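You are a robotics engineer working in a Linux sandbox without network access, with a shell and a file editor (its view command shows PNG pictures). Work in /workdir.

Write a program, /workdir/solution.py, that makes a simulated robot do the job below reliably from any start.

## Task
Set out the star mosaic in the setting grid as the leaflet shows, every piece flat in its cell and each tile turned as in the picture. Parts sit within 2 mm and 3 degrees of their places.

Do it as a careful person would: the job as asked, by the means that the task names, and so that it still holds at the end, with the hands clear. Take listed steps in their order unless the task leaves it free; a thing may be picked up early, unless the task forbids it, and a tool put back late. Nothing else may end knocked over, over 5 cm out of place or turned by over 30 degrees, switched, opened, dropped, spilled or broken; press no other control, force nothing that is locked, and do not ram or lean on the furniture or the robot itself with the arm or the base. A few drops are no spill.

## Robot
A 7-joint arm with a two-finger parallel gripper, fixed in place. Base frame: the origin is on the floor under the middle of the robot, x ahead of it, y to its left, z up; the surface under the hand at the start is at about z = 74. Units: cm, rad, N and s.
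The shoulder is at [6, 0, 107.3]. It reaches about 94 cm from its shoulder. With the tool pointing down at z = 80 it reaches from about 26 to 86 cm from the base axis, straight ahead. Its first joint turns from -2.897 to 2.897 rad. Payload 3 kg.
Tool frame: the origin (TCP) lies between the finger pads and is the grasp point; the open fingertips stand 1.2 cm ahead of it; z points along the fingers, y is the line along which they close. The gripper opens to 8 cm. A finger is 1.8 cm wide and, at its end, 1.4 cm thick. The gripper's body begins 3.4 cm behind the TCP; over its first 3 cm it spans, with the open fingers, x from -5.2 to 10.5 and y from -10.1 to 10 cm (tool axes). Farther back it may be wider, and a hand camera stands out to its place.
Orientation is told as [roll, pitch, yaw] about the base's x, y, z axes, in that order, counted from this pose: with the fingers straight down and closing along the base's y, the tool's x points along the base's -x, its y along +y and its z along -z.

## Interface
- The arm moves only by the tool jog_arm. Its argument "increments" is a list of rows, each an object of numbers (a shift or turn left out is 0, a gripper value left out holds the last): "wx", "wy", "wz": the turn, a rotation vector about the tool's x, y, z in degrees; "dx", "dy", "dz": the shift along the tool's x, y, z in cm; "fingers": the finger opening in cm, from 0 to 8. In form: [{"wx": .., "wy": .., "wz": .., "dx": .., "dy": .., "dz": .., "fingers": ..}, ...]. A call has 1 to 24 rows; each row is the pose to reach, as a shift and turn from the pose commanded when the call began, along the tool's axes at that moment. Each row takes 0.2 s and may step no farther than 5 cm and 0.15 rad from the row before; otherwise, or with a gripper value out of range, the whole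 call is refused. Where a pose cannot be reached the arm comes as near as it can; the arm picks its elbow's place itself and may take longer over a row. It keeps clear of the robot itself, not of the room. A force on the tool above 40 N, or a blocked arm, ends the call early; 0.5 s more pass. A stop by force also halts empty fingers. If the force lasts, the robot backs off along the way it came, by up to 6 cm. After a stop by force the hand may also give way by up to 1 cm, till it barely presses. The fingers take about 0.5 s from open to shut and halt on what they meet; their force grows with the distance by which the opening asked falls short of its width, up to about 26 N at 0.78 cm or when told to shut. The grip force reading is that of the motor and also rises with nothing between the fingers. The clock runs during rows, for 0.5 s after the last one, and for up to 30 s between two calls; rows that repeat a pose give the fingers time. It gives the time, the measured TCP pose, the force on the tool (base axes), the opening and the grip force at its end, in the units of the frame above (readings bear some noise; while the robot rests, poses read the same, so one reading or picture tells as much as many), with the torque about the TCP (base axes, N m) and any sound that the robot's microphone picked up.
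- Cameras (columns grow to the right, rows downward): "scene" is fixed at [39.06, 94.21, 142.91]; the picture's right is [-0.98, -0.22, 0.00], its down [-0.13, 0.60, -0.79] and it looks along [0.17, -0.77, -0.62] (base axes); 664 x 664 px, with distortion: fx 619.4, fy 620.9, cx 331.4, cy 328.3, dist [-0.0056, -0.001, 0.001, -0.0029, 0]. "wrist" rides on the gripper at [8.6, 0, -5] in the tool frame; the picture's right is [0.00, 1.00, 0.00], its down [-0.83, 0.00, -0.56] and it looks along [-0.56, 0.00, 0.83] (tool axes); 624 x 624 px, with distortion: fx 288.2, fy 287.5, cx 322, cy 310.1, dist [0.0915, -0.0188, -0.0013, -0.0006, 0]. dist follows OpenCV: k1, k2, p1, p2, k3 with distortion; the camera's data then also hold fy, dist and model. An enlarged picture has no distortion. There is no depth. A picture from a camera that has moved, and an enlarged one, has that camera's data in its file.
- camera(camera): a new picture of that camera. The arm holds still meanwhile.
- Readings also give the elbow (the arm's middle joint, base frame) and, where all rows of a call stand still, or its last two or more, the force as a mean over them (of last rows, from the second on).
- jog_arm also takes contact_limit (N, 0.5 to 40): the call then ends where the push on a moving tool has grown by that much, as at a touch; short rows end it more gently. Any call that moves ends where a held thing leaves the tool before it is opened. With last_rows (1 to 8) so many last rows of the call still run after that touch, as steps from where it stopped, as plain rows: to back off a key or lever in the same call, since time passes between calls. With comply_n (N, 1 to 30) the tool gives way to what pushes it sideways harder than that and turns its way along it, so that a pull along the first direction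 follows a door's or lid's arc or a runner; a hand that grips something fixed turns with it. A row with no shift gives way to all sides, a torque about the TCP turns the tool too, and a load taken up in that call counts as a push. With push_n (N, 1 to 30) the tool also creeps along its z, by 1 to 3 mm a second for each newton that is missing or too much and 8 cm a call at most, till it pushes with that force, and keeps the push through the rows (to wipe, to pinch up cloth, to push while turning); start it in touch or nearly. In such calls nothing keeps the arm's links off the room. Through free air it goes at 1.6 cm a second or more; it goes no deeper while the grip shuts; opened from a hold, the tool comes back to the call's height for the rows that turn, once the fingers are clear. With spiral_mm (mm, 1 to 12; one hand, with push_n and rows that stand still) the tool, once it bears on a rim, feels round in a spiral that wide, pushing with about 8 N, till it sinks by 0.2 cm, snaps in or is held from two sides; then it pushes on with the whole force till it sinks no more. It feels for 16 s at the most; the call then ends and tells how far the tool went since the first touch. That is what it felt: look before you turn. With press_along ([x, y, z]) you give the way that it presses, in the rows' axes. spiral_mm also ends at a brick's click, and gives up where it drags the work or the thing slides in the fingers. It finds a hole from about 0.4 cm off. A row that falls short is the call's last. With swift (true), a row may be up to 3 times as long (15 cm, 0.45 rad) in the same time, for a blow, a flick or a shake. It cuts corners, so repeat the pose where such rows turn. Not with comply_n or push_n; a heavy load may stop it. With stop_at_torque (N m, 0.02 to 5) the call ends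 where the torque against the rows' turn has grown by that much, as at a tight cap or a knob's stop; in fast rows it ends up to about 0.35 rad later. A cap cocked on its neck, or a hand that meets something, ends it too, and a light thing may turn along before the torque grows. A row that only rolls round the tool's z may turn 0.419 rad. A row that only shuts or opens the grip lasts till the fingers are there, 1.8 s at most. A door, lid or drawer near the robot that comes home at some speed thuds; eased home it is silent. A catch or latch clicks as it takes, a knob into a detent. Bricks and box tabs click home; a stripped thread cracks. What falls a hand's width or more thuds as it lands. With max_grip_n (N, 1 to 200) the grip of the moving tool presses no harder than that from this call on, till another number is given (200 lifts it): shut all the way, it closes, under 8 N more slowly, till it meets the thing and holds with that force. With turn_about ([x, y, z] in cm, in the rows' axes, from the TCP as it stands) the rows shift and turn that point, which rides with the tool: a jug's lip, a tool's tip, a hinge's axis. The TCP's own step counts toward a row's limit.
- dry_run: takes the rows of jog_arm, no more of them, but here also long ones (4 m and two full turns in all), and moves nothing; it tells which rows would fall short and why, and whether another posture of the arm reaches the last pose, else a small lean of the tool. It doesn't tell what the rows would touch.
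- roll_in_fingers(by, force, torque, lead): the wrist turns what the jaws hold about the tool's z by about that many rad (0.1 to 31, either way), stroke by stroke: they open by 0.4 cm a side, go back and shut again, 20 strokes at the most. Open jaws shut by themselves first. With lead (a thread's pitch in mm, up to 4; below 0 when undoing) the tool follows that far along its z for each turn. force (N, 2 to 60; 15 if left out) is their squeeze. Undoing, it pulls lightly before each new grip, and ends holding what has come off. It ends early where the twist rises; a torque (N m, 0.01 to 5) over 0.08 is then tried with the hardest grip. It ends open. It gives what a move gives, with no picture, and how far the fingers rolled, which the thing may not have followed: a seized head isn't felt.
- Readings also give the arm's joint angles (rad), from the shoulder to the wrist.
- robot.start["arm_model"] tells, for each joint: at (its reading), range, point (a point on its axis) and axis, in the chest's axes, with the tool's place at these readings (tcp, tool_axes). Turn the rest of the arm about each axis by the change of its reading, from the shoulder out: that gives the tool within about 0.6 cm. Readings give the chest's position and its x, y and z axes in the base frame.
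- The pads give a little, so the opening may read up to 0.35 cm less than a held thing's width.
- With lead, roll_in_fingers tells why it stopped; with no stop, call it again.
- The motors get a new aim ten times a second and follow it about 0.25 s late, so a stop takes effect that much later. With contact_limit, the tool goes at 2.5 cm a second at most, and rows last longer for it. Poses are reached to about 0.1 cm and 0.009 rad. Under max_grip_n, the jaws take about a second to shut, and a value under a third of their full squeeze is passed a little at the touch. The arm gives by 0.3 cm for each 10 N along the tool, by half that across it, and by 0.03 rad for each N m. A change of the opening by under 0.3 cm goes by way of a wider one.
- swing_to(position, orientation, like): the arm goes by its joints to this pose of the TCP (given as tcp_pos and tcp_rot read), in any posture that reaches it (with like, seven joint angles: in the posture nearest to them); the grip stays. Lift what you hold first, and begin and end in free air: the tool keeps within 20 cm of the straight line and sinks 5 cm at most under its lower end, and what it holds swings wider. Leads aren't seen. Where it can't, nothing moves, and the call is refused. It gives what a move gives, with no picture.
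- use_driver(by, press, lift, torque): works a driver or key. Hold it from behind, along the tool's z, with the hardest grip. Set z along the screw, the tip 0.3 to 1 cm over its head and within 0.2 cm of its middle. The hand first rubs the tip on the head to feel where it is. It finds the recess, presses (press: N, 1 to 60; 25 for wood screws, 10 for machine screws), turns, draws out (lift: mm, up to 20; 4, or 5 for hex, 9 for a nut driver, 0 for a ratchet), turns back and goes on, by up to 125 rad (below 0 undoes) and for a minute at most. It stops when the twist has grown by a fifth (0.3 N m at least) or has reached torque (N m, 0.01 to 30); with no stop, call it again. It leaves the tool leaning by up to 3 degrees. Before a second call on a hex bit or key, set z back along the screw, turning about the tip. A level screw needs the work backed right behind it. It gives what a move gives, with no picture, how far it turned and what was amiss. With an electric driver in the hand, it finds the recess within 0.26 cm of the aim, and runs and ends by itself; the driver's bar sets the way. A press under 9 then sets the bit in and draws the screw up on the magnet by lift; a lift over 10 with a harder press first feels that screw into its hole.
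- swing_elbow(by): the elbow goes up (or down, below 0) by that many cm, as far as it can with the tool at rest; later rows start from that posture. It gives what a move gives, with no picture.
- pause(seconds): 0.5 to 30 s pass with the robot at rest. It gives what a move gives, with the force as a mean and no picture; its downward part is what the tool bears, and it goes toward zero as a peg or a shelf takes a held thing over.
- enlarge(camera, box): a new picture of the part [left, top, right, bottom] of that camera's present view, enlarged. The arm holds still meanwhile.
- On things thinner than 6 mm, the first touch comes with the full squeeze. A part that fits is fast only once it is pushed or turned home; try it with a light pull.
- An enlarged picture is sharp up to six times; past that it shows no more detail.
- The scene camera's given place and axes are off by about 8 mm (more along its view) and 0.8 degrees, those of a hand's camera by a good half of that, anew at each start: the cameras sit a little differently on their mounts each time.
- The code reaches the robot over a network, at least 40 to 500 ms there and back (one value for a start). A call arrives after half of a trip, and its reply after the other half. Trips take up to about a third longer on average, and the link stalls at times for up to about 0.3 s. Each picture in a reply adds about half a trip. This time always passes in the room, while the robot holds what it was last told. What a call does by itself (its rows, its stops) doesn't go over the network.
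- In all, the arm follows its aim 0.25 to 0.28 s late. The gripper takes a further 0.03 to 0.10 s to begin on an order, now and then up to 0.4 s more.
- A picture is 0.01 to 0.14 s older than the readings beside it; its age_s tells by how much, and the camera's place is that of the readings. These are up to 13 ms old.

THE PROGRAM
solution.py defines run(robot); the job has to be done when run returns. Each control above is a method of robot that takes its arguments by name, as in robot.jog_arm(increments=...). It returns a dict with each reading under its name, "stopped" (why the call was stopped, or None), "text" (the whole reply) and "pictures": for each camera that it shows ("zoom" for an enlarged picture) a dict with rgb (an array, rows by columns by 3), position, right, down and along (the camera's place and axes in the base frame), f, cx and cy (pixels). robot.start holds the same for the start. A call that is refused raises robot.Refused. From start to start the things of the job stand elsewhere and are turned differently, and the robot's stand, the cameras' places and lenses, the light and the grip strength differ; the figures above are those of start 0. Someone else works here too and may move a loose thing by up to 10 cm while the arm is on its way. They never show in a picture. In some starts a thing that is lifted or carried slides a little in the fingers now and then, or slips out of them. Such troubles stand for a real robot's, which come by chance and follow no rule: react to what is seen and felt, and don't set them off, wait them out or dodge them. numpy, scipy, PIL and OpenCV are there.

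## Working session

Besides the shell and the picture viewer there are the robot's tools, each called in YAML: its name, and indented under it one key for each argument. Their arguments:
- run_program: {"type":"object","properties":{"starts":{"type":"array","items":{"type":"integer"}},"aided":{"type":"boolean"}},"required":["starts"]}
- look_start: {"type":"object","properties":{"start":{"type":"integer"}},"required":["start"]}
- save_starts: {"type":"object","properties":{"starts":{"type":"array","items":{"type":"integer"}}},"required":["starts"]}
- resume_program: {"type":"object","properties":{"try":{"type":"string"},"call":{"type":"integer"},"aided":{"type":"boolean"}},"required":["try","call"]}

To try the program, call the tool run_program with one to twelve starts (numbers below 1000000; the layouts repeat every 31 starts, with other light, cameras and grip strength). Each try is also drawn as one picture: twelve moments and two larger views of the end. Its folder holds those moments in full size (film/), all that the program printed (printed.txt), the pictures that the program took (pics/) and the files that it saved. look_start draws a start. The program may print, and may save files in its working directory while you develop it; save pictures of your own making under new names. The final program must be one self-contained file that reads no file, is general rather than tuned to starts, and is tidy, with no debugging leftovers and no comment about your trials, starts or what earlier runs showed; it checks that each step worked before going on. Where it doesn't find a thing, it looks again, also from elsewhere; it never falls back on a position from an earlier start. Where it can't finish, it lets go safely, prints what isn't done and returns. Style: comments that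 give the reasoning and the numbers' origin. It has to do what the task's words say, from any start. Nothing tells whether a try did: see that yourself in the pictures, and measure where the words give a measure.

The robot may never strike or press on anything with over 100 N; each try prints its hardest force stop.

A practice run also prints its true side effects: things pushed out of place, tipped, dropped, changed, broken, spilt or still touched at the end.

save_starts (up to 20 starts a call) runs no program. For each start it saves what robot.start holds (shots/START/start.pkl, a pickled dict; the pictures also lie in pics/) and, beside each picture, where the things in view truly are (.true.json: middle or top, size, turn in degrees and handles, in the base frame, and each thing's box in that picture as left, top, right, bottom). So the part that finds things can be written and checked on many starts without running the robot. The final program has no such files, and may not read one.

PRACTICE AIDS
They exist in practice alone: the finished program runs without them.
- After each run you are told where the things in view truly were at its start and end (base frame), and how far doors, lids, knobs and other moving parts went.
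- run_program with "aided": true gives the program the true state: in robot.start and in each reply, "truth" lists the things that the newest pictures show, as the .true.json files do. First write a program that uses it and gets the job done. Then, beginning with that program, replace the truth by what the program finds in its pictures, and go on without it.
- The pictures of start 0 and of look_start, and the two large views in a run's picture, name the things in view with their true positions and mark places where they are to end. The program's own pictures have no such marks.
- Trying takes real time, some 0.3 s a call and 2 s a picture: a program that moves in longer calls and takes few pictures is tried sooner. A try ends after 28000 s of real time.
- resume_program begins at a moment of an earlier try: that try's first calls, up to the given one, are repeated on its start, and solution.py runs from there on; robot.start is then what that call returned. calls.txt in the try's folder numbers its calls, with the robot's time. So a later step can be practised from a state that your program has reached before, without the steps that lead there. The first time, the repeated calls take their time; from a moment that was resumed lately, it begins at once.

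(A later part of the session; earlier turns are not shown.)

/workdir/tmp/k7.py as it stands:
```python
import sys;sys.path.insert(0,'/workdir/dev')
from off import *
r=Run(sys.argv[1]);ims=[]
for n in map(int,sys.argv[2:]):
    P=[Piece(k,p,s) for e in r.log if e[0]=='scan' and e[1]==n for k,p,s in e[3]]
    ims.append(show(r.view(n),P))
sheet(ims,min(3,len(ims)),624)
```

```bash
cd /workdir; sed -n 1,30p runs/018_start70/trace.txt | cut -c1-200; sed -n '179,$p' runs/018_start70/trace.txt | cut -c1-220
```

```text
  38.2 p007 cal [-0.068 -0.071 -0.187] [-0.0017  0.0108 -0.0017] [68.27 9.98 74.75] yaw 0.0 tilt 0.0,0.0 [0.6 0.5 0.3 0.3 0.3 0.3 0.2 0.2] 22
  89.2 p011 cal [-0.077 -0.037 -0.244] [-0.0018  0.0111 -0.0018] [68.27 9.99 74.82] yaw 0.1 tilt 0.0,0.0 [0.6 0.6 0.4 0.4 0.3 0.3 0.3 0.3] 26
  89.2 p011 scan 11 po1.00@66,30,75.0 di1.00@73,30,75.0 di1.00@73,-8,75.0 su1.00@92,-15,75.0 po1.00@75,39,75.0 su1.00@65,-11,75.0 po0.99@66,38,75.0 po0.99@81,-12,75.0 su0.99@82,29,75.0 po0.99@73,-16,7
  89.2 p011 scan 15 di1.00@47,20,75.0 st1.00@71,48,75.0 st1.00@75,53,75.0 di1.00@84,40,75.0 di1.00@73,30,75.0 po1.00@66,30,75.0 su0.99@82,29,75.0 po0.99@66,38,75.0 po0.98@75,39,75.0
  89.2 p011 scan 19 di1.00@73,-8,75.0 su1.00@65,-11,75.0 po1.00@54,-18,75.0 st1.00@73,-34,75.0 po0.99@62,-21,75.0 po0.98@81,-12,75.0 po0.98@55,-9,75.0 po0.96@73,-16,75.0 st0.77@77,-26,75.0
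  89.2 p011 SURVEY
 101.1 p012 scan 19 st1.00@75,53,75.0 po1.00@75,39,75.0 di1.00@84,40,75.0 st0.99@72,48,75.0 po0.99@66,38,75.0
 106.5 p013 scan 20 st1.00@71,48,75.0 di1.00@47,20,75.0 su1.00@49,29,75.0 di1.00@73,30,75.0 st1.00@75,53,75.0 po0.98@66,38,75.0 po0.97@66,30,75.0 po0.96@75,39,75.0
 106.5 p013 mount [-0.077 -0.037 -0.244] [-0.0018  0.0111 -0.0018] grid [68.27 9.99 74.82] yaw 0.1 tilt 0.0,0.0 card [86.71 12.17 74.02] yaw -0.8 tilt 0.0,0.0 21.5 loose 20
 106.5 p013     strip 1.00 [71.49 47.71 75.02] yaw 5.5 tilt -0.0,-0.0
 106.5 p013     diamond 1.00 [46.65 19.89 75.02] yaw 14.5 tilt 0.0,-0.0
 106.5 p013     sun 1.00 [49.41 29.36 75.02] yaw -174.1 tilt -0.0,0.0
 106.5 p013     diamond 1.00 [72.68 30.22 75.02] yaw -1.3 tilt 0.0,0.0
 106.5 p013     strip 1.00 [75.37 53.28 75.02] yaw 5.7 tilt -0.0,-0.0
 106.5 p013     point 0.98 [66.04 37.92 75.02] yaw -70.3 tilt -0.0,0.0
 106.5 p013     point 0.97 [66.09 29.66 75.02] yaw -90.1 tilt -0.0,0.0
 106.5 p013     point 0.96 [74.78 38.70 75.02] yaw 89.4 tilt 0.0,-0.0
 106.5 p013     diamond 1.00 [83.81 39.87 75.02] yaw 77.0 tilt 0.0,-0.0
 106.5 p013     diamond 1.00 [73.38 -8.19 75.02] yaw 4.3 tilt 0.0,0.0
 106.5 p013     sun 1.00 [65.19 -10.85 75.02] yaw -143.2 tilt -0.0,-0.0
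 106.5 p013     point 1.00 [53.71 -17.78 75.02] yaw -104.0 tilt -0.0,0.0
 106.5 p013     strip 1.00 [72.74 -34.24 75.02] yaw 169.7 tilt 0.0,-0.0
 106.5 p013     point 0.99 [61.69 -21.33 75.02] yaw -86.0 tilt -0.0,0.0
 106.5 p013     point 0.98 [80.50 -11.84 75.02] yaw 3.5 tilt 0.0,0.0
 106.5 p013     point 0.98 [55.08 -8.87 75.02] yaw -0.0 tilt 0.0,0.0
 106.5 p013     point 0.96 [73.35 -16.02 75.02] yaw 94.5 tilt -0.0,-0.0
 106.5 p013     strip 0.77 [76.57 -26.08 75.02] yaw 171.4 tilt 0.0,0.0
 106.5 p013     sun 0.99 [81.66 28.70 75.02] yaw -95.5 tilt 0.0,0.0
 106.5 p013     sun 1.00 [92.03 -14.96 75.02] yaw -52.7 tilt -0.0,0.0
 106.5 p013 ===== step 2, sun 1
 675.7 p057 ===== step 4, point 4
 675.7 p057 SURVEY
 679.6 p058 scan 8 st1.00@75,53,75.0 di1.00@84,40,75.0 st0.99@72,48,75.0
 685.2 p059 scan 8 st1.00@75,53,75.0 st1.00@71,48,75.0 di1.00@47,20,75.0 di0.73@67,30,75.0
 691.2 p060 scan 8 di1.00@47,20,75.0
 695.4 p061 scan 8 di1.00@73,-8,75.0 st1.00@73,-34,75.0
 701.9 p062 scan 8 st1.00@73,-34,75.0 st0.99@77,-26,75.0
 713.0 p063 scan 8 di1.00@73,-8,75.0 di1.00@47,20,75.0
 718.1 p064 scan 8 di1.00@47,20,75.0 st0.92@72,48,75.0 di0.56@65,30,75.0
 728.2 p065 scan 8 di1.00@47,20,75.0 st1.00@75,53,75.0 di1.00@84,40,75.0 st1.00@72,48,75.0 di0.72@66,30,75.0
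 735.1 p066 scan 8 di1.00@73,-8,75.0 st0.98@73,-34,75.0 st0.83@77,-26,75.0
 739.9 p067 scan 8 di0.99@73,-8,75.0
 746.2 p068 scan 8 di1.00@47,20,75.0 di0.70@65,32,75.0
 758.3 p069 scan 8 di1.00@73,-8,75.0
 772.0 p070 scan 8 di1.00@47,20,75.0 di0.61@65,31,75.0
 772.0 p070 PRINT Not done (Trouble('no loose point was found')): step 4, point 4; step 5, diamond 1; step 5, diamond 2; step 5, diamond 3; step 5, diamond 4; step 6, strip 1; step 6, strip 2; step 6, strip 3; step 6, st
```

```bash
cd /workdir; sed -n 50,119p runs/018_start70/trace.txt | cut -c1-220; cat dev/build.sh; ls dev
```

```text
 181.8 p019 ===== step 2, sun 3
 187.5 p020 scan 18 su1.00@92,-15,75.0 po0.99@81,-12,75.0
 187.5 p020 cannot pass [90.57 -13.75 76.77] yaw 173.5 tilt -39.9,-9.8 [78.56 -18.74 76.77] yaw 173.5 tilt -39.9,-9.8
 187.5 p020 cannot pass [90.74 -13.73 76.76] yaw 173.5 tilt -35.8,-8.8 [78.74 -18.72 76.76] yaw 173.5 tilt -35.8,-8.8
 187.5 p020 cannot pass [90.86 -14.45 76.99] yaw 173.5 tilt -31.6,-19.0 [78.85 -19.44 76.99] yaw 173.5 tilt -31.6,-19.0
 187.5 p020 cannot pass [90.68 -14.53 77.02] yaw 173.5 tilt -35.2,-21.2 [78.67 -19.52 77.02] yaw 173.5 tilt -35.2,-21.2
 187.5 p020 cannot pass [91.03 -14.37 76.93] yaw 173.5 tilt -27.7,-16.7 [79.03 -19.36 76.93] yaw 173.5 tilt -27.7,-16.7
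 200.1 p021 scan 18 di1.00@73,30,75.0 po0.99@66,30,75.0 po0.98@75,39,75.0 su0.93@82,29,75.0
 208.3 p022 scan 18 su1.00@92,-15,75.0 po0.99@81,-12,75.0
 208.3 p022 cannot pass [90.54 -13.73 76.77] yaw 173.5 tilt -39.9,-9.8 [78.54 -18.73 76.77] yaw 173.5 tilt -39.9,-9.8
 208.3 p022 cannot pass [90.71 -13.70 76.76] yaw 173.5 tilt -35.8,-8.8 [78.72 -18.71 76.76] yaw 173.5 tilt -35.8,-8.8
 208.3 p022 cannot pass [90.83 -14.42 76.99] yaw 173.5 tilt -31.6,-19.0 [78.84 -19.43 76.99] yaw 173.5 tilt -31.6,-19.0
 208.3 p022 cannot pass [90.65 -14.50 77.02] yaw 173.5 tilt -35.2,-21.2 [78.66 -19.51 77.02] yaw 173.5 tilt -35.2,-21.2
 208.3 p022 cannot pass [91.01 -14.34 76.93] yaw 173.5 tilt -27.7,-16.7 [79.01 -19.35 76.93] yaw 173.5 tilt -27.7,-16.7
 220.6 p023 scan 18 po1.00@66,30,75.0 po0.98@75,39,75.0 di0.97@73,30,75.0 su0.92@82,29,75.0
 229.6 p024 scan 18 su1.00@92,-15,75.0 po0.99@81,-12,75.0
 229.6 p024 cannot pass [90.59 -13.74 76.77] yaw 173.5 tilt -39.9,-9.8 [78.60 -18.76 76.77] yaw 173.5 tilt -39.9,-9.8
 229.6 p024 cannot pass [90.76 -13.72 76.76] yaw 173.5 tilt -35.8,-8.8 [78.77 -18.74 76.76] yaw 173.5 tilt -35.8,-8.8
 229.6 p024 cannot pass [90.88 -14.43 76.99] yaw 173.5 tilt -31.6,-19.0 [78.89 -19.46 76.99] yaw 173.5 tilt -31.6,-19.0
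 229.6 p024 cannot pass [90.70 -14.51 77.02] yaw 173.5 tilt -35.2,-21.2 [78.71 -19.54 77.02] yaw 173.5 tilt -35.2,-21.2
 229.6 p024 cannot pass [91.05 -14.35 76.93] yaw 173.5 tilt -27.7,-16.7 [79.06 -19.38 76.93] yaw 173.5 tilt -27.7,-16.7
 243.9 p024 plan carry diamond 0.97 [72.69 30.21 75.02] yaw -1.3 tilt 0.0,-0.0 | grasp [72.69 30.21 75.62] yaw -1.3 tilt 0.0,-0.0 gap 6.0 | goal [58.34 29.53 75.02] yaw -1.3 tilt -0.0,0.0
 243.9 p024        TRUE err [-11.11  -9.69   0.02] yaw -103.0 tilt 0
 252.2 p024 picked gap 4.7 held [-0.06 -0.00 -0.68] yaw -0.0 tilt 0.0,0.0
 254.9 p024 PRINT step 2, sun 3: stopped in row 10: the held thing left the tool; the commanded pose is now the measured one
 254.9 p024 RECOVER
 260.2 p025 scan 17 di1.00@65,30,76.2 po0.97@66,38,75.0
 268.7 p026 scan 17 su1.00@82,29,75.0 di1.00@84,40,75.0 po1.00@75,39,75.0
 275.9 p026 plan slide sun 1.00 [81.64 28.67 75.02] yaw -95.4 tilt -0.0,-0.0 | grasp [81.12 29.50 76.48] yaw -2.2 tilt 10.5,4.4 gap 0.5 | goal [78.00 27.01 75.02] yaw -95.4 tilt -0.0,-0.0
 275.9 p026        TRUE err [ 0.04 -0.03  0.02] yaw 85.0 tilt 0
 290.7 p027 scan 17 po0.98@75,39,75.0 su0.95@78,27,75.0
 290.7 p027 plan set sun 0.95 [78.04 27.01 75.02] yaw -95.6 tilt 0.0,0.0 | grasp [78.04 27.01 75.62] yaw 84.4 tilt -0.0,-0.0 gap 6.0 
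 290.7 p027        TRUE err [ 0.04 -0.09  0.02] yaw 85.0 tilt 0
 300.1 p027 picked gap 4.72 held [0.06 0.00 -0.50] yaw -180.0 tilt 0.0,0.0
 305.0 p028 held [0.08 -0.02 -0.50] yaw -179.7 tilt -0.0,0.0 fits 0.99 0.99 1
 309.4 p028   down True [-0.05 -0.03 0.71] yaw 0.2 tilt -0.2,0.0 lag [-0.05 -0.03 -0.  ]
 314.7 p029 inspect 0.99 [0.06 0.03 -0.00] yaw 0.0 tilt 0.0,-0.0
 314.7 p029        TRUE err [0.14 0.02 0.02] yaw -180.0 tilt 0
 320.6 p029 proud -0.005
 322.5 p029 ===== step 2, sun 4
 331.7 p030 scan 16 su1.00@92,-15,75.0 po0.99@81,-12,75.0
 336.9 p030 plan slide sun 1.00 [91.96 -14.98 75.02] yaw -52.2 tilt -0.0,0.0 | grasp [91.39 -15.39 77.04] yaw 35.9 tilt 22.5,-23.2 gap 0.5 | goal [79.97 -20.00 75.02] yaw -52.2 tilt -0.0,0.0
 336.9 p030        TRUE err [ 0.06 -0.08  0.02] yaw 127.0 tilt 0
 352.1 p031 scan 16 su0.98@80,-20,75.0 po0.93@73,-16,75.0
 352.1 p031 plan set sun 0.98 [79.98 -19.89 75.02] yaw -52.6 tilt -0.0,-0.0 | grasp [79.98 -19.89 75.62] yaw 37.4 tilt -0.0,0.0 gap 6.0 
 352.1 p031        TRUE err [0.08 0.01 0.02] yaw 127.0 tilt 0
 363.7 p031 picked gap 4.7 held [-0.01 -0.00 -0.65] yaw -90.0 tilt 0.0,0.0
 371.1 p032 held [-0.03 -0.02 -0.65] yaw -89.9 tilt -0.0,0.0 fits 0.98 0.98 1
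 375.8 p032   down True [-0.02 0.03 0.56] yaw -0.2 tilt -0.2,0.0 lag [-0.03 -0.02 -0.  ]
 381.2 p033 inspect 0.99 [0.06 -0.01 -0.00] yaw -0.7 tilt 0.0,0.0
 381.2 p033        TRUE err [0.08 0.05 0.02] yaw -91.0 tilt 0
 386.9 p033 proud 0.005
 388.7 p033 ===== step 3, point 1
 392.4 p034 scan 15 di0.99@84,40,75.0 po0.98@75,39,75.0 po0.96@66,38,75.0
 395.9 p035 scan 15 po0.97@66,38,75.0 po0.88@75,39,75.0
 395.9 p035 plan set point 0.97 [66.09 37.90 75.02] yaw -70.8 tilt -0.0,0.0 | grasp [66.09 37.90 75.62] yaw -160.8 tilt -0.0,-0.0 gap 6.0 
 395.9 p035        TRUE err [ 0.09 -0.    0.02] yaw 109.0 tilt 0
 405.2 p035 PRINT step 3, point 1: the fingers did not close on the piece's width
 405.2 p035 RECOVER
 417.2 p036 scan 16 st1.00@71,48,75.0 po1.00@61,41,75.0 po0.96@75,39,75.0
 421.6 p037 scan 16 di0.99@84,40,75.0 po0.99@75,39,75.0
 421.6 p037 plan set point 0.99 [74.90 38.71 75.02] yaw 89.2 tilt -0.0,-0.0 | grasp [74.90 38.71 75.62] yaw -0.8 tilt 0.0,-0.0 gap 6.0 
 421.6 p037        TRUE err [8.9  9.01 0.02] yaw 90.0 tilt 0
 431.3 p037 picked gap 4.69 held [-0.08 0.00 -0.67] yaw 90.0 tilt 0.0,0.0
 435.8 p038 held [-0.05 0.02 -0.67] yaw 90.2 tilt -0.0,0.0 fits 0.84 0.84 1
 441.1 p038   down True [-0.04 -0.06 0.27] yaw 0.1 tilt -0.1,-0.1 lag [ 0.06 -0.03 -0.  ]
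 446.4 p039 inspect 1.00 [-0.04 0.04 0.00] yaw 0.1 tilt -0.0,-0.0
 446.4 p039        TRUE err [ 10.03 -17.14   0.82] yaw 90.0 tilt 0
 452.6 p039 proud 0.005
 454.4 p039 ===== step 3, point 2
#!/bin/bash
cd /workdir; cat dev/parts/[1-8]_*.py > dev/sol.py
if [ "$1" = final ]; then cp dev/sol.py solution.py; elif [ -n "$1" ]; then cat dev/sol.py dev/$1.py > solution.py; fi
build.sh
dbg.py
ed.py
faults.py
lib.py
off.py
parts
parts_v1
parts_v2
parts_v3
parts_v4
sol.py
x1.py
x2.py
x2b.py
xhead.py
```

```bash
cd /workdir; python tmp/k7.py 018_start70 25 59 65 64 68 35
```

```text
(no output)
```

View /workdir/tmp/a.png

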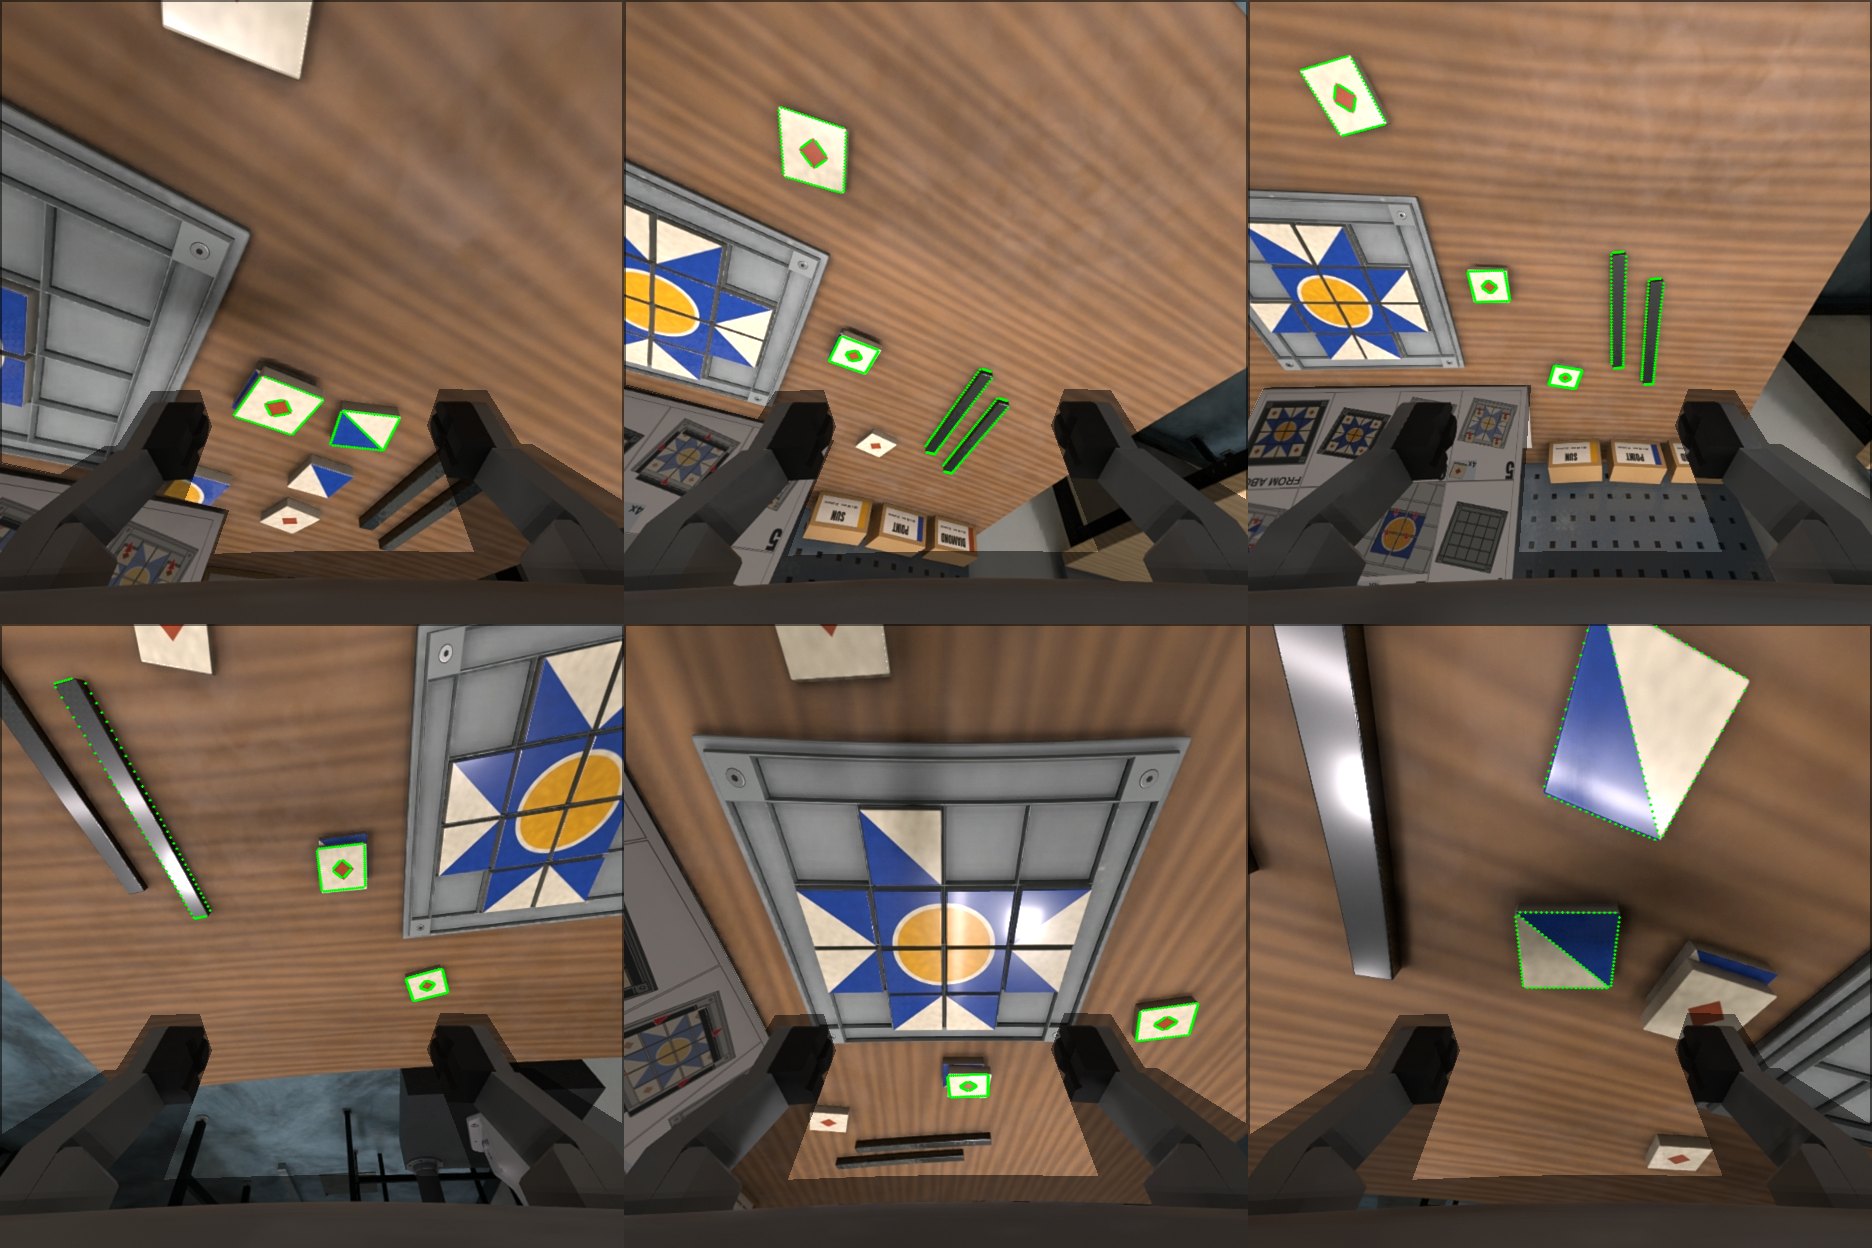

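```bash
cd /workdir; cat dev/parts/6_plan.py
```

```text
# ---------------------------------------------------------------- choosing grasps

# The hand meets a piece at the pose tool, its fingers open to gap, and takes it to the pose
# goal. The deed is to "set" it in its slot, or to "carry" or "slide" it to a handier spot.
Plan = namedtuple("Plan", "deed piece tool gap goal")

HOVER = 5.5       # from this high a tile and its neighbours are in view
PRESS_GAP = 0.5   # nearly shut: the fingertips press as one without squeezing each other
# How deep the fingertips grip. Resting on the neighbours they then hold a piece level with
# the ribs' tops. The lesser depth gets hold of a piece that sits between ribs.
PINCHES = (0.6, 0.38)


def width_of(piece):
    return 2 * HALF[piece.kind][1]


def quarters_of(piece):
    return (0, 2) if piece.kind == "strip" else range(4)


def grasp_pose(piece, quarter, offset, depth):
    """The tool across a piece. The hand camera is on the side of negative offsets."""
    return piece.pose @ flat((0, 0, 0), quarter * np.pi / 2) @ upright((offset, 0, TIP - depth), 0)


def tool_at_goal(plan):
    return plan.goal @ inverse(plan.piece.pose) @ plan.tool


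def ranked(entries):
    """The items of (cost, item) pairs, cheapest first."""
    return [item for _, item in sorted(entries, key=lambda entry: entry[0])]


def pressing_pose(piece, way, lean, yaw):
    """The tool leaning this way, its lowest fingertip edge on the near side of a piece's top."""
    tool = pose(turn=lean * level_way(way - np.pi / 2)) @ upright((0, 0, 0), yaw)
    tips = place_points(tool, fingertips(PRESS_GAP))
    lowest = tips[tips[:, 2] < tips[:, 2].min() + 0.05].mean(0)
    # The spot is 1.1 inside a tile's edge, and on a strip's middle line.
    near = -level_way(way) @ piece.pose[:3, :3] * ((3, 0, 0) if piece.kind == "strip" else 1.3)
    return pose(place_points(piece.pose, near) - lowest) @ tool


def level_way(angle):
    return np.array([np.cos(angle), np.sin(angle), 0.0])


class Planner:
    """Finds moves that the arm reaches and that leave room for fingers and hand."""

    def __init__(self, arm, bench, camera):
        self.arm, self.bench = arm, bench
        # A strip is held with one end right under the camera: only there is that end's outline
        # sharp, and 0.8 farther out it would leave the picture.
        self.strip_offset = camera[0, 3] + 0.1 - HALF["strip"][0]

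    def hand_cost(self, tool, skip=()):
        """Infinite where the hand can't be; more than 0 where its body comes near something."""
        room = self.bench.room([tool], BODY, 0.3, skip)[0] if self.arm.reaches(tool) else -1
        return np.inf if room < 0 else max(0.0, 2 - room)

    def way_cost(self, start, end):
        turn = self.arm.wrist_turn(start) - self.arm.wrist_turn(end)
        return 0.03 * apart(start, end) + 0.5 * abs(turn)

    def spare_over(self, where):
        return self.arm.spare_reach(upright(raised(where, TIP)[:3, 3], 0))

    def lookout(self, piece):
        """An upright pose that shows a piece whole; a strip from the side, with both its ends.

        Glare may hide a piece, so each doubt brings another side and a greater height.
        """
        lack = max(0.0, 2 - self.spare_over(piece.pose))
        height = HOVER + 3 * (piece.kind == "strip") + 2 * piece.doubts + lack
        at = piece.pose[:3, 3] - lack * level_way(self.arm.bearing(piece.pose)) + (0, 0, height)
        options = []
        for quarter, rise in itertools.product(quarters_of(piece), (0, 4, 8)):
            tool = raised(upright(at, yaw_of(piece.pose) + (quarter + 1) * np.pi / 2), rise)
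            way = self.way_cost(self.arm.aim, tool)
            # The camera looks ahead, to a piece beyond reach, where the hand isn't turned.
            cost = rise + lack * (1 - np.cos(self.arm.wrist_turn(tool))) / 2
            cost += self.hand_cost(tool) + (abs(way - 1) if piece.doubts else way)
            options.append((cost, tool))
        return ranked(options)[0]

    def grasps(self, piece, offsets):
        """All workable grasps at these offsets from a piece's middle, as (cost, tool, gap)."""
        if self.bench.pieces_on(piece):
            return
        for quarter, offset, depth in itertools.product(quarters_of(piece), offsets, PINCHES):
            tool = grasp_pose(piece, quarter, offset, depth)
            cost = self.hand_cost(tool) + 2 * self.way_cost(self.arm.aim, tool)
            if np.isinf(cost) or not self.arm.reaches(raised(tool, HOVER)):
                continue
            # After each failure another side of the piece is favoured.
            cost += piece.failures * (3 + 2 * ((quarter + piece.failures) % 2))
            cost += 2 * abs(offset) / HALF[piece.kind][0] - 15 * depth
            for play, margin, tight in ((1.2, 0.3, 0), (0.8, 0.15, 2), (0.5, 0.05, 6)):
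                gap = width_of(piece) + play
                if self.bench.room([tool], fingertips(gap), margin, [piece])[0] > 0.04:
                    yield cost + tight, tool, gap
                    break

    def direct(self, pieces, slot):
        """The best plan that takes one of these pieces straight to a slot, or None."""
        plans = []
        for piece in pieces:
            grasps = self.grasps(piece, (self.strip_offset if piece.kind == "strip" else 0.0,))
            for (cost, tool, gap), turn in itertools.product(grasps, SAME_TURNS[slot.kind]):
                plan = Plan("set", piece, tool, gap, slot.pose @ flat((0, 0, 0), turn * np.pi / 2))
                end = tool_at_goal(plan)
                # With no neighbour under the fingers the piece goes right down.
                held_up = self.bench.room([end], fingertips(width_of(piece)), 0, [piece])[0] < -0.2
                cost += self.hand_cost(end, [piece]) + self.way_cost(tool, end) + 1.5 * held_up
                if np.isfinite(cost):
                    plans.append((cost, plan))
        return next(iter(ranked(plans)), None)

    def first_passable(self, plans, lift):
        """The first of these plans whose way the robot itself finds within reach, or None."""
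        for plan in itertools.islice(plans, 12):
            end = tool_at_goal(plan)
            if self.arm.can_pass([raised(plan.tool, HOVER), plan.tool, raised(end, lift), end]):
                return plan
        return None

    def carry(self, pieces):
        """The best plan that carries one of these pieces to a handier spot, or None."""
        grasps = []
        for piece in pieces:
            # The whole width of the fingers stays on the piece.
            offsets = np.linspace(-1, 1, 7) * (HALF[piece.kind][0] - 1.0)
            for cost, tool, gap in self.grasps(piece, offsets):
                grasps.append((cost, (piece, tool, gap)))
        plans = (Plan("carry", piece, tool, gap, goal) for piece, tool, gap in ranked(grasps)[:12]
                 for goal in self.goals(piece, tool))
        return self.first_passable(plans, 3)

    def goals(self, piece, tool):
        """The best few spots, with finger room all round, for a piece that is held like this."""
        bench, held, goals = self.bench, inverse(piece.pose) @ tool, []
        for turn in (0.0, -0.4, 0.4, -0.8, 0.8, -1.57, 1.57):
            yaw = yaw_of(piece.pose) + turn
            patch = Piece(piece.kind, flat((0, 0, 0), yaw)).points(2.0)
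            covered = bench.surface(bench.spots[:, None] + patch, 2.6, [piece]) > bench.table
            for spot in bench.spots[~covered.any(1)]:
                goal = flat(spot, yaw)
                spare = self.spare_over(goal)
                if spare > 2 and apart(goal, piece.pose) > 3:
                    # The outer 12 cm of the reach are kept free for pieces that are slid in.
                    cost = self.way_cost(tool, goal @ held) + abs(turn) + 0.3 * max(0, 12 - spare)
                    goals.append((cost, goal))
        fitting = (goal for goal in ranked(goals) if self.hand_cost(goal @ held, [piece]) < np.inf)
        return itertools.islice(fitting, 0, 12, 4)

    def grips_at(self, piece, where):
        """For each grip of a piece lying here: its cost and the loose pieces in its way."""
        bench, tips = self.bench, fingertips(width_of(piece) + 1.2)
        lack = 2 * max(0.0, 2.5 - self.spare_over(where))
        yield lack + 8, set()   # no grip at all, as yet
        for quarter in quarters_of(piece):
            tool = grasp_pose(Piece(piece.kind, where), quarter, 0, PINCHES[1])
            if self.arm.reaches(tool) and bench.room([tool], tips, 0.3, bench.loose)[0] > 0:
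                crowd = bench.pieces_at(place_points(tool, tips), 0.6)
                yield lack + self.hand_cost(tool, bench.loose), crowd

    def slide_goal(self, piece):
        """Where to slide a piece so that it can be gripped, and which pieces must go first."""
        bench, points, on_it = self.bench, piece.points(0.8), self.bench.pieces_on(piece)
        # What is close by already does not bar a slide away from it.
        points = points[bench.surface(points, 0.5, [piece]) <= bench.table]
        places = [(-1.0, piece.pose, on_it)]
        for angle in yaw_of(piece.pose) + np.arange(24 * bench.lies_flat(piece)) * np.pi / 12:
            in_way = on_it
            for distance in range(1, SLIDE + 1):
                shift = distance * level_way(angle)
                goal = pose(shift) @ piece.pose
                if (bench.surface(points + shift, 0.5, bench.loose).max(initial=0) > bench.table
                        or np.linalg.norm(bench.spots - goal[:3, 3], axis=1).min() > 4):
                    break
                in_way = in_way | bench.pieces_at(points + shift, 0.5)
                # A strip follows best along its length.
                across = abs(shift @ piece.pose[:3, 1]) * (piece.kind == "strip")
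                places.append((0.1 * distance + 0.3 * across, goal, in_way))
        options = []
        for cost, goal, in_way in places:
            for grip_cost, crowd in self.grips_at(piece, goal):
                first = (in_way | crowd) - {piece}
                options.append((cost + grip_cost + 1.5 * len(first), (goal, first)))
        return ranked(options)[0]

    def fetch(self, pieces):
        """A plan that makes one of these pieces handier, or else one that is in their way."""
        considered = set()
        while pieces:
            goals = {piece: self.slide_goal(piece) for piece in pieces}
            free = [(piece, goal) for piece, (goal, first) in goals.items()
                    if not first and goal is not piece.pose]
            plan = self.slide(free) or self.carry(pieces)
            if plan:
                return plan
            considered.update(pieces)
            pieces = [piece for piece in self.bench.loose if piece not in considered
                      and any(piece in first for _, first in goals.values())]
        return None

    def slide(self, moves):
        """The best plan that slides one of these pieces to its goal, or None.

        Fingertips that press on its top take a piece along, however the hand is turned,
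        and a hand that leans outwards reaches 10 cm farther than an upright one.
        """
        # Beyond a lean of 0.8 the arm's wrist would come within 3 cm of the pieces.
        leans, asides = np.arange(0, 0.81, 0.1), (0, -0.3, 0.3, -0.6, 0.6)
        turns, plans = np.arange(-1.6, 3.3, 0.4), []
        for (piece, goal), lean, aside, turn in itertools.product(moves, leans, asides, turns):
            bearing = self.arm.bearing(piece.pose)
            tool = pressing_pose(piece, bearing + aside, lean, bearing + turn)
            plan = Plan("slide", piece, tool, PRESS_GAP, goal)
            cost = (2 * self.way_cost(self.arm.aim, tool) + 3 * lean + abs(aside)
                    + 2 * max(0, 1.5 - self.arm.spare_reach(tool))
                    + piece.failures * (3 + np.sin(2 * turn + 2 * piece.failures)))
            for station in (tool, tool_at_goal(plan), raised(tool, HOVER)):
                cost += self.hand_cost(station) if np.isfinite(cost) else 0
            if np.isfinite(cost):
                plans.append((cost, plan))
        return self.first_passable(ranked(plans), 0)

    def route(self, end, points, step):
        """Poses to end that keep points of the tool clear, drawing back or up if need be."""
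        start, routes = self.arm.aim, []
        needed = min(0.8, *self.bench.room([start, end], points, 0.5)) - 0.05
        for back, up in ((0, 0), (0, 1.2), (3, 0), (7, 0), (7, 2), (12, 2), (12, 6), (18, 12)):
            shift = pose(-back * self.bench.grid[:3, 0] + (0, 0, up))
            stations = [start, shift @ start, shift @ end, end] if back or up else [start, end]
            poses = [p for a, b in zip(stations, stations[1:]) for p in self.arm.glide(a, b, step)]
            room = self.bench.room(poses, points, 0.5).min()
            if room >= needed:
                return poses
            routes.append((-room, poses))
        return ranked(routes)[0]
```

```bash
cd /workdir; cp -r dev/parts dev/parts_v5; cat dev/parts/1_base.py; cat dev/dbg.py; cat dev/faults.py
```

```text
"""Sets out the star mosaic in the setting grid, step by step as the leaflet shows.

The hand camera is first calibrated on the grid's four screws and the grid's height is
felt. Each piece is then looked at from close by, pinched by its top few millimetres (so
that the fingertips stay above the pieces already set), measured in the hand, lowered into
its cell, let go, and checked by sight and by touch. Pieces that the upright hand cannot
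reach or grip are first slid or carried to a free spot. Units are cm, rad and N; poses are
4 x 4 matrices.
"""
import itertools
from collections import namedtuple

import cv2
import numpy as np
from scipy import fft, ndimage
from scipy.optimize import least_squares, linprog
from scipy.spatial.transform import Rotation

# The pieces and the grid, measured in enlarged pictures and by touch. A piece's frame
# lies in the middle of its top face, the grid's frame in the middle of its cells' floor.
THICK = 1.0
ROUNDING = 0.12                   # the radius of a piece's edges
HALF = {"sun": (2.4, 2.4), "point": (2.4, 2.4), "diamond": (2.4, 2.4), "strip": (10.2, 0.9)}
COUNTS = {"sun": 4, "point": 8, "diamond": 4, "strip": 4}
SAME_TURNS = {"sun": (0,), "point": (0,), "diamond": (0, 1, 2, 3), "strip": (0, 2)}
SUN_DISC, SUN_RING = 3.47, 3.87   # radii about the tile's (+, +) corner
DIAMOND = 1.07                    # half the red diamond's diagonal
PITCH = 5.2                       # from rib to rib
RIM = 11.5                        # from the grid's middle to its screws and strip channels
GRID_HALF = 13.1
PLATE = 0.8                       # the cells' floor above the table
RIB = 0.5                         # wedge-shaped, so a cell catches a piece 0.17 off
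SCREW = 0.58                      # the screw heads above the cells' floor

# The leaflet: an A3 card that leans back by 30 degrees on a stand.
CARD_HEIGHT, CARD_LEAN = 26.5, np.radians(30)
BOX_DEPTH, BOX_HEIGHT = 11.0, 7.0   # the stock boxes' room, behind the card's foot
TABLE = 74.0                        # as the robot's description gives it; felt exactly later

# The hand (tool axes): the fingers from the robot's description, the rest from pictures.
TIP = 1.2                         # fingertips ahead of the TCP
FINGER_WIDE, FINGER_THICK = 1.8, 1.4
HAND_BOXES = (((-2.2, 2.2), (-10.3, 10.3), (-9.5, -3.4)),     # the fingers' rail
              ((-5.3, 3.2), (-3.0, 3.0), (-10.0, -5.0)),      # its middle
              ((3.2, 10.5), (-2.5, 2.5), (-9.0, -4.0)),       # camera
              ((-7.5, 4.5), (-7.5, 7.5), (-15.0, -11.0)))     # wrist
DOWN = np.diag([-1.0, 1.0, -1.0, 1.0])                        # the tool at zero angles


class Setback(Exception):
    """A step that didn't work and may be tried anew."""


class Trouble(Exception):
    """Something that keeps the job from going on."""


# ---------------------------------------------------------------- geometry

def pose(at=(0, 0, 0), turn=(0, 0, 0)):
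    """The pose with this position and rotation vector."""
    matrix = np.eye(4)
    matrix[:3, :3] = Rotation.from_rotvec(turn).as_matrix()
    matrix[:3, 3] = at
    return matrix


def flat(at, yaw=0.0):
    return pose(at, (0, 0, yaw))


def levelled(matrix):
    return flat(matrix[:3, 3], yaw_of(matrix))


def raised(matrix, height):
    return pose((0, 0, height)) @ matrix


def inverse(matrix):
    return np.linalg.inv(matrix)


def place_points(matrix, points):
    return np.asarray(points, float) @ matrix[:3, :3].T + matrix[:3, 3]


def turn_of(matrix):
    return Rotation.from_matrix(matrix[:3, :3]).as_rotvec()


def yaw_of(matrix):
    return np.arctan2(matrix[1, 0] - matrix[0, 1], matrix[0, 0] + matrix[1, 1])


def tilt_of(matrix):
    return np.arccos(min(1.0, abs(matrix[2, 2])))


def wrap(angle):
    return (angle + np.pi) % (2 * np.pi) - np.pi


def apart(a, b):
    """The level distance between two poses."""
    return np.hypot(*(a[:2, 3] - b[:2, 3]))


def part_way(start, end, share):
    rest = inverse(start) @ end
    return start @ pose(share * rest[:3, 3], share * turn_of(rest))


def box_points(spans, step=np.inf):
    """Points that fill a box, no farther apart than step (its corners by default)."""
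    axes = [np.linspace(a, b, max(2, int(np.ceil((b - a) / step)) + 1)) for a, b in spans]
    return np.stack(np.meshgrid(*axes, indexing="ij"), -1).reshape(-1, 3)


def ramp(value, zero, one):
    return np.clip((value - zero) / (one - zero), 0, 1)


class Piece:
    """A tile or strip. The (+, +) corner is a sun's middle and a point's blue corner."""

    def __init__(self, kind, where, score=0.0, failures=0, doubts=0):
        self.kind, self.pose, self.score = kind, where, score
        self.failures = failures   # grasps and looks that came to nothing
        self.doubts = doubts       # grows with each look that should have shown it and did not

    def points(self, step=np.inf):
        a, b = HALF[self.kind]
        return place_points(self.pose, box_points(((-a, a), (-b, b), (-THICK, 0)), step))

    def top_at(self, points, margin):
        """The height of the top face at these points, or -inf beside it."""
        normal, middle = self.pose[:3, 2], self.pose[:3, 3]
        level = points[..., :2] - middle[:2]
        rise = -(level @ normal[:2]) / normal[2]
        local = level @ self.pose[:2, :2] + rise[..., None] * self.pose[2, :2]
        over = np.all(np.abs(local) < np.add(HALF[self.kind], margin), -1)
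        return np.where(over, middle[2] + rise, -np.inf)


Slot = namedtuple("Slot", "name kind pose")


def mosaic(grid):
    """The places of the pieces, in the order of the leaflet's steps.

    Each step is one piece, repeated in quarter turns about the middle. The suns meet in
    the middle; each point has its blue corner at a corner of the block of suns.
    """
    inner, outer = PITCH / 2, 1.5 * PITCH
    steps = ((2, "sun", inner, inner, 2), (3, "point", outer, inner, 1),
             (4, "point", outer, -inner, 2), (5, "diamond", outer, outer, 0),
             (6, "strip", RIM, 0, 1))
    return [Slot(f"step {step}, {kind} {n + 1}", kind,
                 grid @ flat((0, 0, 0), n * np.pi / 2) @ flat((x, y, THICK), turn * np.pi / 2))
            for step, kind, x, y, turn in steps for n in range(4)]


def misfit(found, wanted, kind):
    """How far a piece is from a pose: level shift, turn, and its corners' worst height."""
    offset = inverse(wanted) @ found
    turn = min(abs(wrap(yaw_of(offset) - n * np.pi / 2)) for n in SAME_TURNS[kind])
    rise = abs(offset[2, 3]) + np.abs(offset[2, :2]) @ HALF[kind]
    return np.hypot(*offset[:2, 3]), turn, rise


# ---- debug wrapper
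import pickle, time, traceback
LOG=[];CAP=2200
class Spy:
    def __init__(s,r): s.r=r; s.start=r.start; s.Refused=r.Refused; s.t=0; s.truth=[]; s.n=0
    def __getattr__(s,name):
        f=getattr(s.r,name)
        def call(**k):
            if s.t>CAP: raise RuntimeError('time cap')
            r=f(**k); s.t=r.get('time',s.t)
            if r.get('truth') is not None and name=='camera': s.truth=r['truth']
            if name=='camera': s.n+=1
            LOG.append(('call',name,k,{a:b for a,b in r.items() if a!='pictures'}))
            return r
        return call
OUT=open('trace.txt','w')
def note(*a): print('%6.1f p%03d'%(SPY.t,SPY.n),*a,file=OUT,flush=True)
def d(P): return '[%.2f %.2f %.2f] yaw %.1f tilt %.1f,%.1f'%(*P[:3,3],np.degrees(yaw_of(P)),*np.degrees(P[2,:2]))
def wrapm(cls,name,before=None,after=None):
    f=getattr(cls,name)
    def g(self,*a,**k):
        if before: before(self,*a,**k)
        r=f(self,*a,**k)
        if after: after(self,r,*a,**k)
        return r
    setattr(cls,name,g)
wrapm(Job,'set_up',after=lambda j,r:(note('mount',j.mount[:3,3].round(3),turn_of(j.mount).round(4),'grid',d(j.bench.grid),'card',d(j.bench.card),round(j.bench.card_half,1),'loose',len(j.bench.loose)),LOG.append(('setup',j.mount,j.balance,j.bench.grid,j.bench.card,j.bench.card_half)),[note('   ',p.kind,'%.2f'%p.score,d(p.pose)) for p in j.bench.loose]))
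wrapm(Job,'fill',before=lambda j,s:note('=====',s.name))
wrapm(Job,'approach',after=lambda j,r,s:note('plan',r.deed,r.piece.kind,'%.2f'%r.piece.score,d(r.piece.pose),'| grasp',d(r.tool@DOWN),'gap %.1f'%r.gap,'' if r.deed=='set' else '| goal '+d(r.goal)))
wrapm(Job,'pick',after=lambda j,r,p:(note('picked gap',j.arm.gap,'held',d(DOWN@j.held)),LOG.append(('pick',SPY.n,p.piece.kind,p.piece.pose,j.held))))
wrapm(Job,'check_grip',before=lambda j:LOG.append(('grip',SPY.n+1,j.carried.kind,j.held)),after=lambda j,r:note('held',d(DOWN@j.held),'fits',*['%.2f'%f.score for f in FITS[-19:] if f.n==SPY.n][:1],'%.2f'%max(f.score for f in FITS[-19:] if f.n==SPY.n),len([f for f in FITS[-19:] if f.n==SPY.n])))
FITS=[]
_fit=fit_piece
def fit_piece(*a,**k):
    f=_fit(*a,**k);f.n=SPY.n;FITS.append(f);return f
_cal=calibrate
def calibrate(*a,**k):
    r=_cal(*a,**k);note('cal',r[0][:3,3].round(3),turn_of(r[0]).round(4),d(r[1]),np.sort(r[2])[::-1].round(1)[:8],len(r[2]));return r
GOAL=[None]
wrapm(Job,'lower_into',before=lambda j,g:GOAL.__setitem__(0,(j,g)))
wrapm(Job,'let_go',before=lambda j,g:GOAL.__setitem__(0,None))
def felt(a,r,*x,**k):
    if GOAL[0] and GOAL[0][0].carried:
        j,g=GOAL[0];o=inverse(g)@a.tool@j.held
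        note('  down',r,d(o),'lag',(a.tool-a.aim)[:3,3].round(2));LOG.append(('down',r,j.carried.kind,o,(a.tool-a.aim)[:3,3]))
wrapm(Arm,'feel',after=felt)
wrapm(Arm,'unwind',before=lambda a,t:note('UNWIND',a.joints),after=lambda a,r,t:note('unwound',a.joints))
wrapm(Job,'survey',before=lambda j,k:k() or note('SURVEY'))
wrapm(Arm,'can_pass',after=lambda a,r,s:r or note('cannot pass',*[d(p@DOWN) for p in s[1::2]]))
wrapm(Job,'recover',before=lambda j:note('RECOVER'))
wrapm(Job,'doubtful_slots',after=lambda j,r:note('doubtful',[s.name for s in r]))
wrapm(Bench,'scan',after=lambda b,r,*a,**k:(note('scan',len(b.loose),' '.join('%s%.2f@%.0f,%.0f,%.1f'%(p.kind[:2],p.score,*p.pose[:3,3]) for p in r)),LOG.append(('scan',SPY.n,a[1:],[(p.kind,p.pose,p.score) for p in r]))))
wrapm(Job,'look',after=lambda j,r:LOG.append(('look',SPY.n,j.arm.gap)))
_work=Job.work
def work(self):
    try: _work(self)
    except (Setback,Trouble): raise
    except Exception: _print(traceback.format_exc()[-1200:]);raise
Job.work=work
_print=print
_run=run
def run(robot):
    global SPY,print
    SPY=Spy(robot)
    def print(*a,**k):
        _print(*a,**k)
        if 'file' not in k: note('PRINT',*a)
    t=time.process_time()
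    try: _run(SPY)
    except Exception: _print(traceback.format_exc()[-1200:])
    pickle.dump(LOG,open('log.pkl','wb'))
    _print('robot time',SPY.t,'cpu %.0f'%(time.process_time()-t),'pics',SPY.n)
def truly(p):
    th=SPY.truth['things'] if isinstance(SPY.truth,dict) else SPY.truth
    th=[t for t in th or [] if p.kind in t['name']]
    if not th: return ''
    t=min(th,key=lambda t:np.hypot(*(p.pose[:2,3]-t['centre'][:2])))
    return 'TRUE err %s yaw %s tilt %s'%((p.pose[:3,3]-t['centre']-(0,0,.5)).round(2),t['yaw'],t.get('tilt',0))
wrapm(Job,'approach',after=lambda j,r,s:note('      ',truly(r.piece)))

_fac=find_at_cell
def find_at_cell(v,s,near):
    r=_fac(v,s,near);LOG.append(('inspect',SPY.n,s.kind,near))
    if r: note('inspect %.2f'%r.score,d(inverse(s.pose)@r.pose));note('      ',truly(r))
    return r
wrapm(Job,'press_on',after=lambda j,r,w,l:(note('proud',None if r is None else '%.3f'%(r-l)),LOG.append(('proud',None if r is None else r-l))))
wrapm(Job,'nudge',before=lambda j,w,g:note('NUDGE from',d(inverse(g)@w)))
_lower=Job.lower_into
def lower_into(self,goal):
    f=FAULTS.pop(len(self.bench.seated),None)
    if not f: return _lower(self,goal)
    note('FAULT',f)
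    how,dx,dy,turn=f
    g=pose((dx,dy,0))@goal@flat((0,0,0),np.radians(turn))
    if how=='off': return _lower(self,g)
    self.travel(raised(g,THICK+1.3)@inverse(self.held))
    self.arm.set_fingers(width_of(self.carried)+1.0);self.arm.follow([self.arm.aim]*2);self.arm.move(raised(self.arm.aim,1),fingers=0.2)
    raise Setback('injected slip')
Job.lower_into=lower_into
```

```bash
cd /workdir; cat dev/parts/4_arm.py; cat dev/ed.py
```

```text
# ---------------------------------------------------------------- the arm

# The last joint lets the upright hand turn this far from the arm's own direction.
YAW_RANGE = (-1.8, 3.4)
SLIDE = 13   # the longest slide: it has to fit into one call


def tool_pose(reply):
    return pose(reply["tcp_pos"], Rotation.from_euler("xyz", reply["tcp_rot"]).as_rotvec()) @ DOWN


def upright(at, yaw):
    return flat(at, yaw) @ DOWN


class Arm:
    """Moves the tool between poses in the base frame.

    Rows count from the commanded pose, which no reading gives, so it is kept in aim.
    """

    def __init__(self, robot):
        self.robot = robot
        self.read(robot.start)
        self.aim = self.tool
        self.shoulder = np.add(robot.start["chest position"], robot.start["arm_model"]["point"][1])

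    def read(self, reply):
        self.tool, self.gap = tool_pose(reply), reply["finger_gap"]
        self.joints = np.array(reply["joint angles"])

    def bearing(self, where):
        return np.arctan2(*(where[:2, 3] - self.shoulder[:2])[::-1])

    def wrist_turn(self, tool):
        """The tool's yaw from the arm's direction, counted so that it never crosses the stop."""
        middle = np.mean(YAW_RANGE)
        return middle + wrap(yaw_of(tool @ DOWN) - self.bearing(tool) - middle)

    def spare_reach(self, tool):
        """How much farther the arm could stretch, from the lengths in its model.

        The sixth joint lies 20.7 behind the TCP and 8.8 to the side, at most 71.4 from
        the shoulder.
        """
        way = tool[:3, 3] - self.shoulder
        along = way @ tool[:3, 2]
        return 71.4 - np.hypot(along - 20.7, np.sqrt(way @ way - along ** 2) - 8.8)

    def reaches(self, tool):
        return self.spare_reach(tool) > 0.3 and YAW_RANGE[0] < self.wrist_turn(tool) < YAW_RANGE[1]

    def glide(self, start, end, step, turn=0.14, eased=True):
        """The poses of a straight move in steps up to these; yaw and lean change apart."""
        def parts(tool):
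            yaw = self.bearing(tool) + self.wrist_turn(tool)
            return np.r_[tool[:3, 3], turn_of(tool @ DOWN @ flat((0, 0, 0), -yaw)), yaw]

        first, change = parts(start), parts(end) - parts(start)
        steps = max(np.linalg.norm(change[:3]) / step,
                    (np.linalg.norm(change[3:6]) + abs(change[6])) / turn, 0.1)
        # The eased move is 1.5 times as fast as its mean at its fastest.
        shares = np.linspace(0, 1, int(np.ceil(steps * (1.5 if eased else 1))) + 1)[1:]
        if eased:
            shares = shares ** 2 * (3 - 2 * shares)
        return [pose(x[:3], x[3:6]) @ upright((0, 0, 0), x[6])
                for x in first + shares[:, None] * change]

    def rows(self, poses):
        names = ("dx", "dy", "dz", "wx", "wy", "wz")
        return [dict(zip(names, np.r_[offset[:3, 3], np.degrees(turn_of(offset))].tolist()))
                for offset in inverse(self.aim) @ np.array(poses)]

    def can_pass(self, stations):
        """Whether the robot itself finds the way through these poses within reach."""
        for turn in (0.5, 0.8, 1.2, 2.0):
            poses = [p for start, end in zip([self.aim] + stations, stations)
                     for p in self.glide(start, end, 30 * turn, turn, eased=False)]
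            if len(poses) <= 24:
                break
        try:
            return "would fall short" not in self.robot.dry_run(increments=self.rows(poses))
        except self.robot.Refused:
            return False

    def follow(self, poses, fingers=None, **options):
        """Runs through poses. Returns whether a touch ended that, under a contact limit."""
        for first in range(0, len(poses), 24):
            part = poses[first:first + 24]
            rows = self.rows(part)
            if fingers is not None:
                rows[0]["fingers"] = float(np.clip(fingers, 0, 8))
            try:
                reply = self.robot.jog_arm(increments=rows, **options)
            except self.robot.Refused as refusal:
                raise Setback(f"a move was refused: {refusal}")
            self.read(reply)
            stopped = reply["stopped"]
            if stopped and "row's line" in stopped:
                way = part[-1][:3, 3] - self.aim[:3, 3]
                share = (self.tool[:3, 3] - self.aim[:3, 3]) @ way / (way @ way + 1e-9)
                self.aim = part_way(self.aim, part[-1], np.clip(share, -0.5, 1.5))
                return True
            if stopped or "out of reach" in reply["text"]:
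                self.aim = self.tool
                raise Setback(stopped or "a pose was out of reach")
            self.aim = part[-1]
        return False

    def move(self, target, step=2.0, fingers=None):
        self.follow(self.glide(self.aim, target, step), fingers)

    def feel(self, target, limit=3.0):
        """Creeps to a pose, or till it touches; 0.1 a row keeps the overshoot to a few newtons."""
        return self.follow(self.glide(self.aim, target, 0.1, eased=False), contact_limit=limit)

    def drag(self, shift):
        """Shifts the fingertips sideways while they bear down with 4 N on what they touch."""
        poses = self.glide(self.aim, pose(shift) @ self.aim, SLIDE / 21.5, eased=False)
        self.follow([self.aim] * 2 + poses, push_n=4, press_along=(-self.aim[2, :3]).tolist())
        self.aim = self.tool

    def set_fingers(self, gap):
        self.follow([self.aim] * 2, gap)

    def take_bearings(self):
        """Draws aim towards the reading, in free air. Every stop leaves it a little unsure.

        Friction alone holds the tool up to 0.3 off its aim, so less is only partly believed.
        """
        far = np.linalg.norm((self.tool - self.aim)[:3, 3]) > 0.35
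        self.aim = part_way(self.aim, self.tool, 0.9 if far else 0.25)

    def is_twisted(self):
        """Whether the elbow has gone far to a side, or the forearm has rolled over."""
        return abs(self.joints[2]) > 1.0 or abs(self.joints[4]) > 1.5

    def unwind(self, target):
        """Swings the empty hand to an upright pose, in the arm's plain elbow-up posture."""
        like = np.array([self.bearing(target), 0.2, 0, 2.1, 0, 0.8, -self.wrist_turn(target)])
        try:
            self.read(self.robot.swing_to(position=target[:3, 3].tolist(), like=like.tolist(),
                                          orientation=[0.0, 0.0, float(yaw_of(target @ DOWN))]))
        except self.robot.Refused as refusal:
            raise Setback(f"a swing was refused: {refusal}")
        self.aim = self.tool


def edit(path, pairs):
    path='/workdir/dev/parts/'+path if '/' not in path else path
    s=open(path).read()
    for a,b in pairs:
        if isinstance(a,tuple):
            i=s.index(a[0]);j=s.index(a[1],i) if a[1] else len(s)
            s=s[:i]+b+s[j:]
        else:
            assert s.count(a)==1,(path,a,s.count(a))
            s=s.replace(a,b)
    open(path,'w').write(s)
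```

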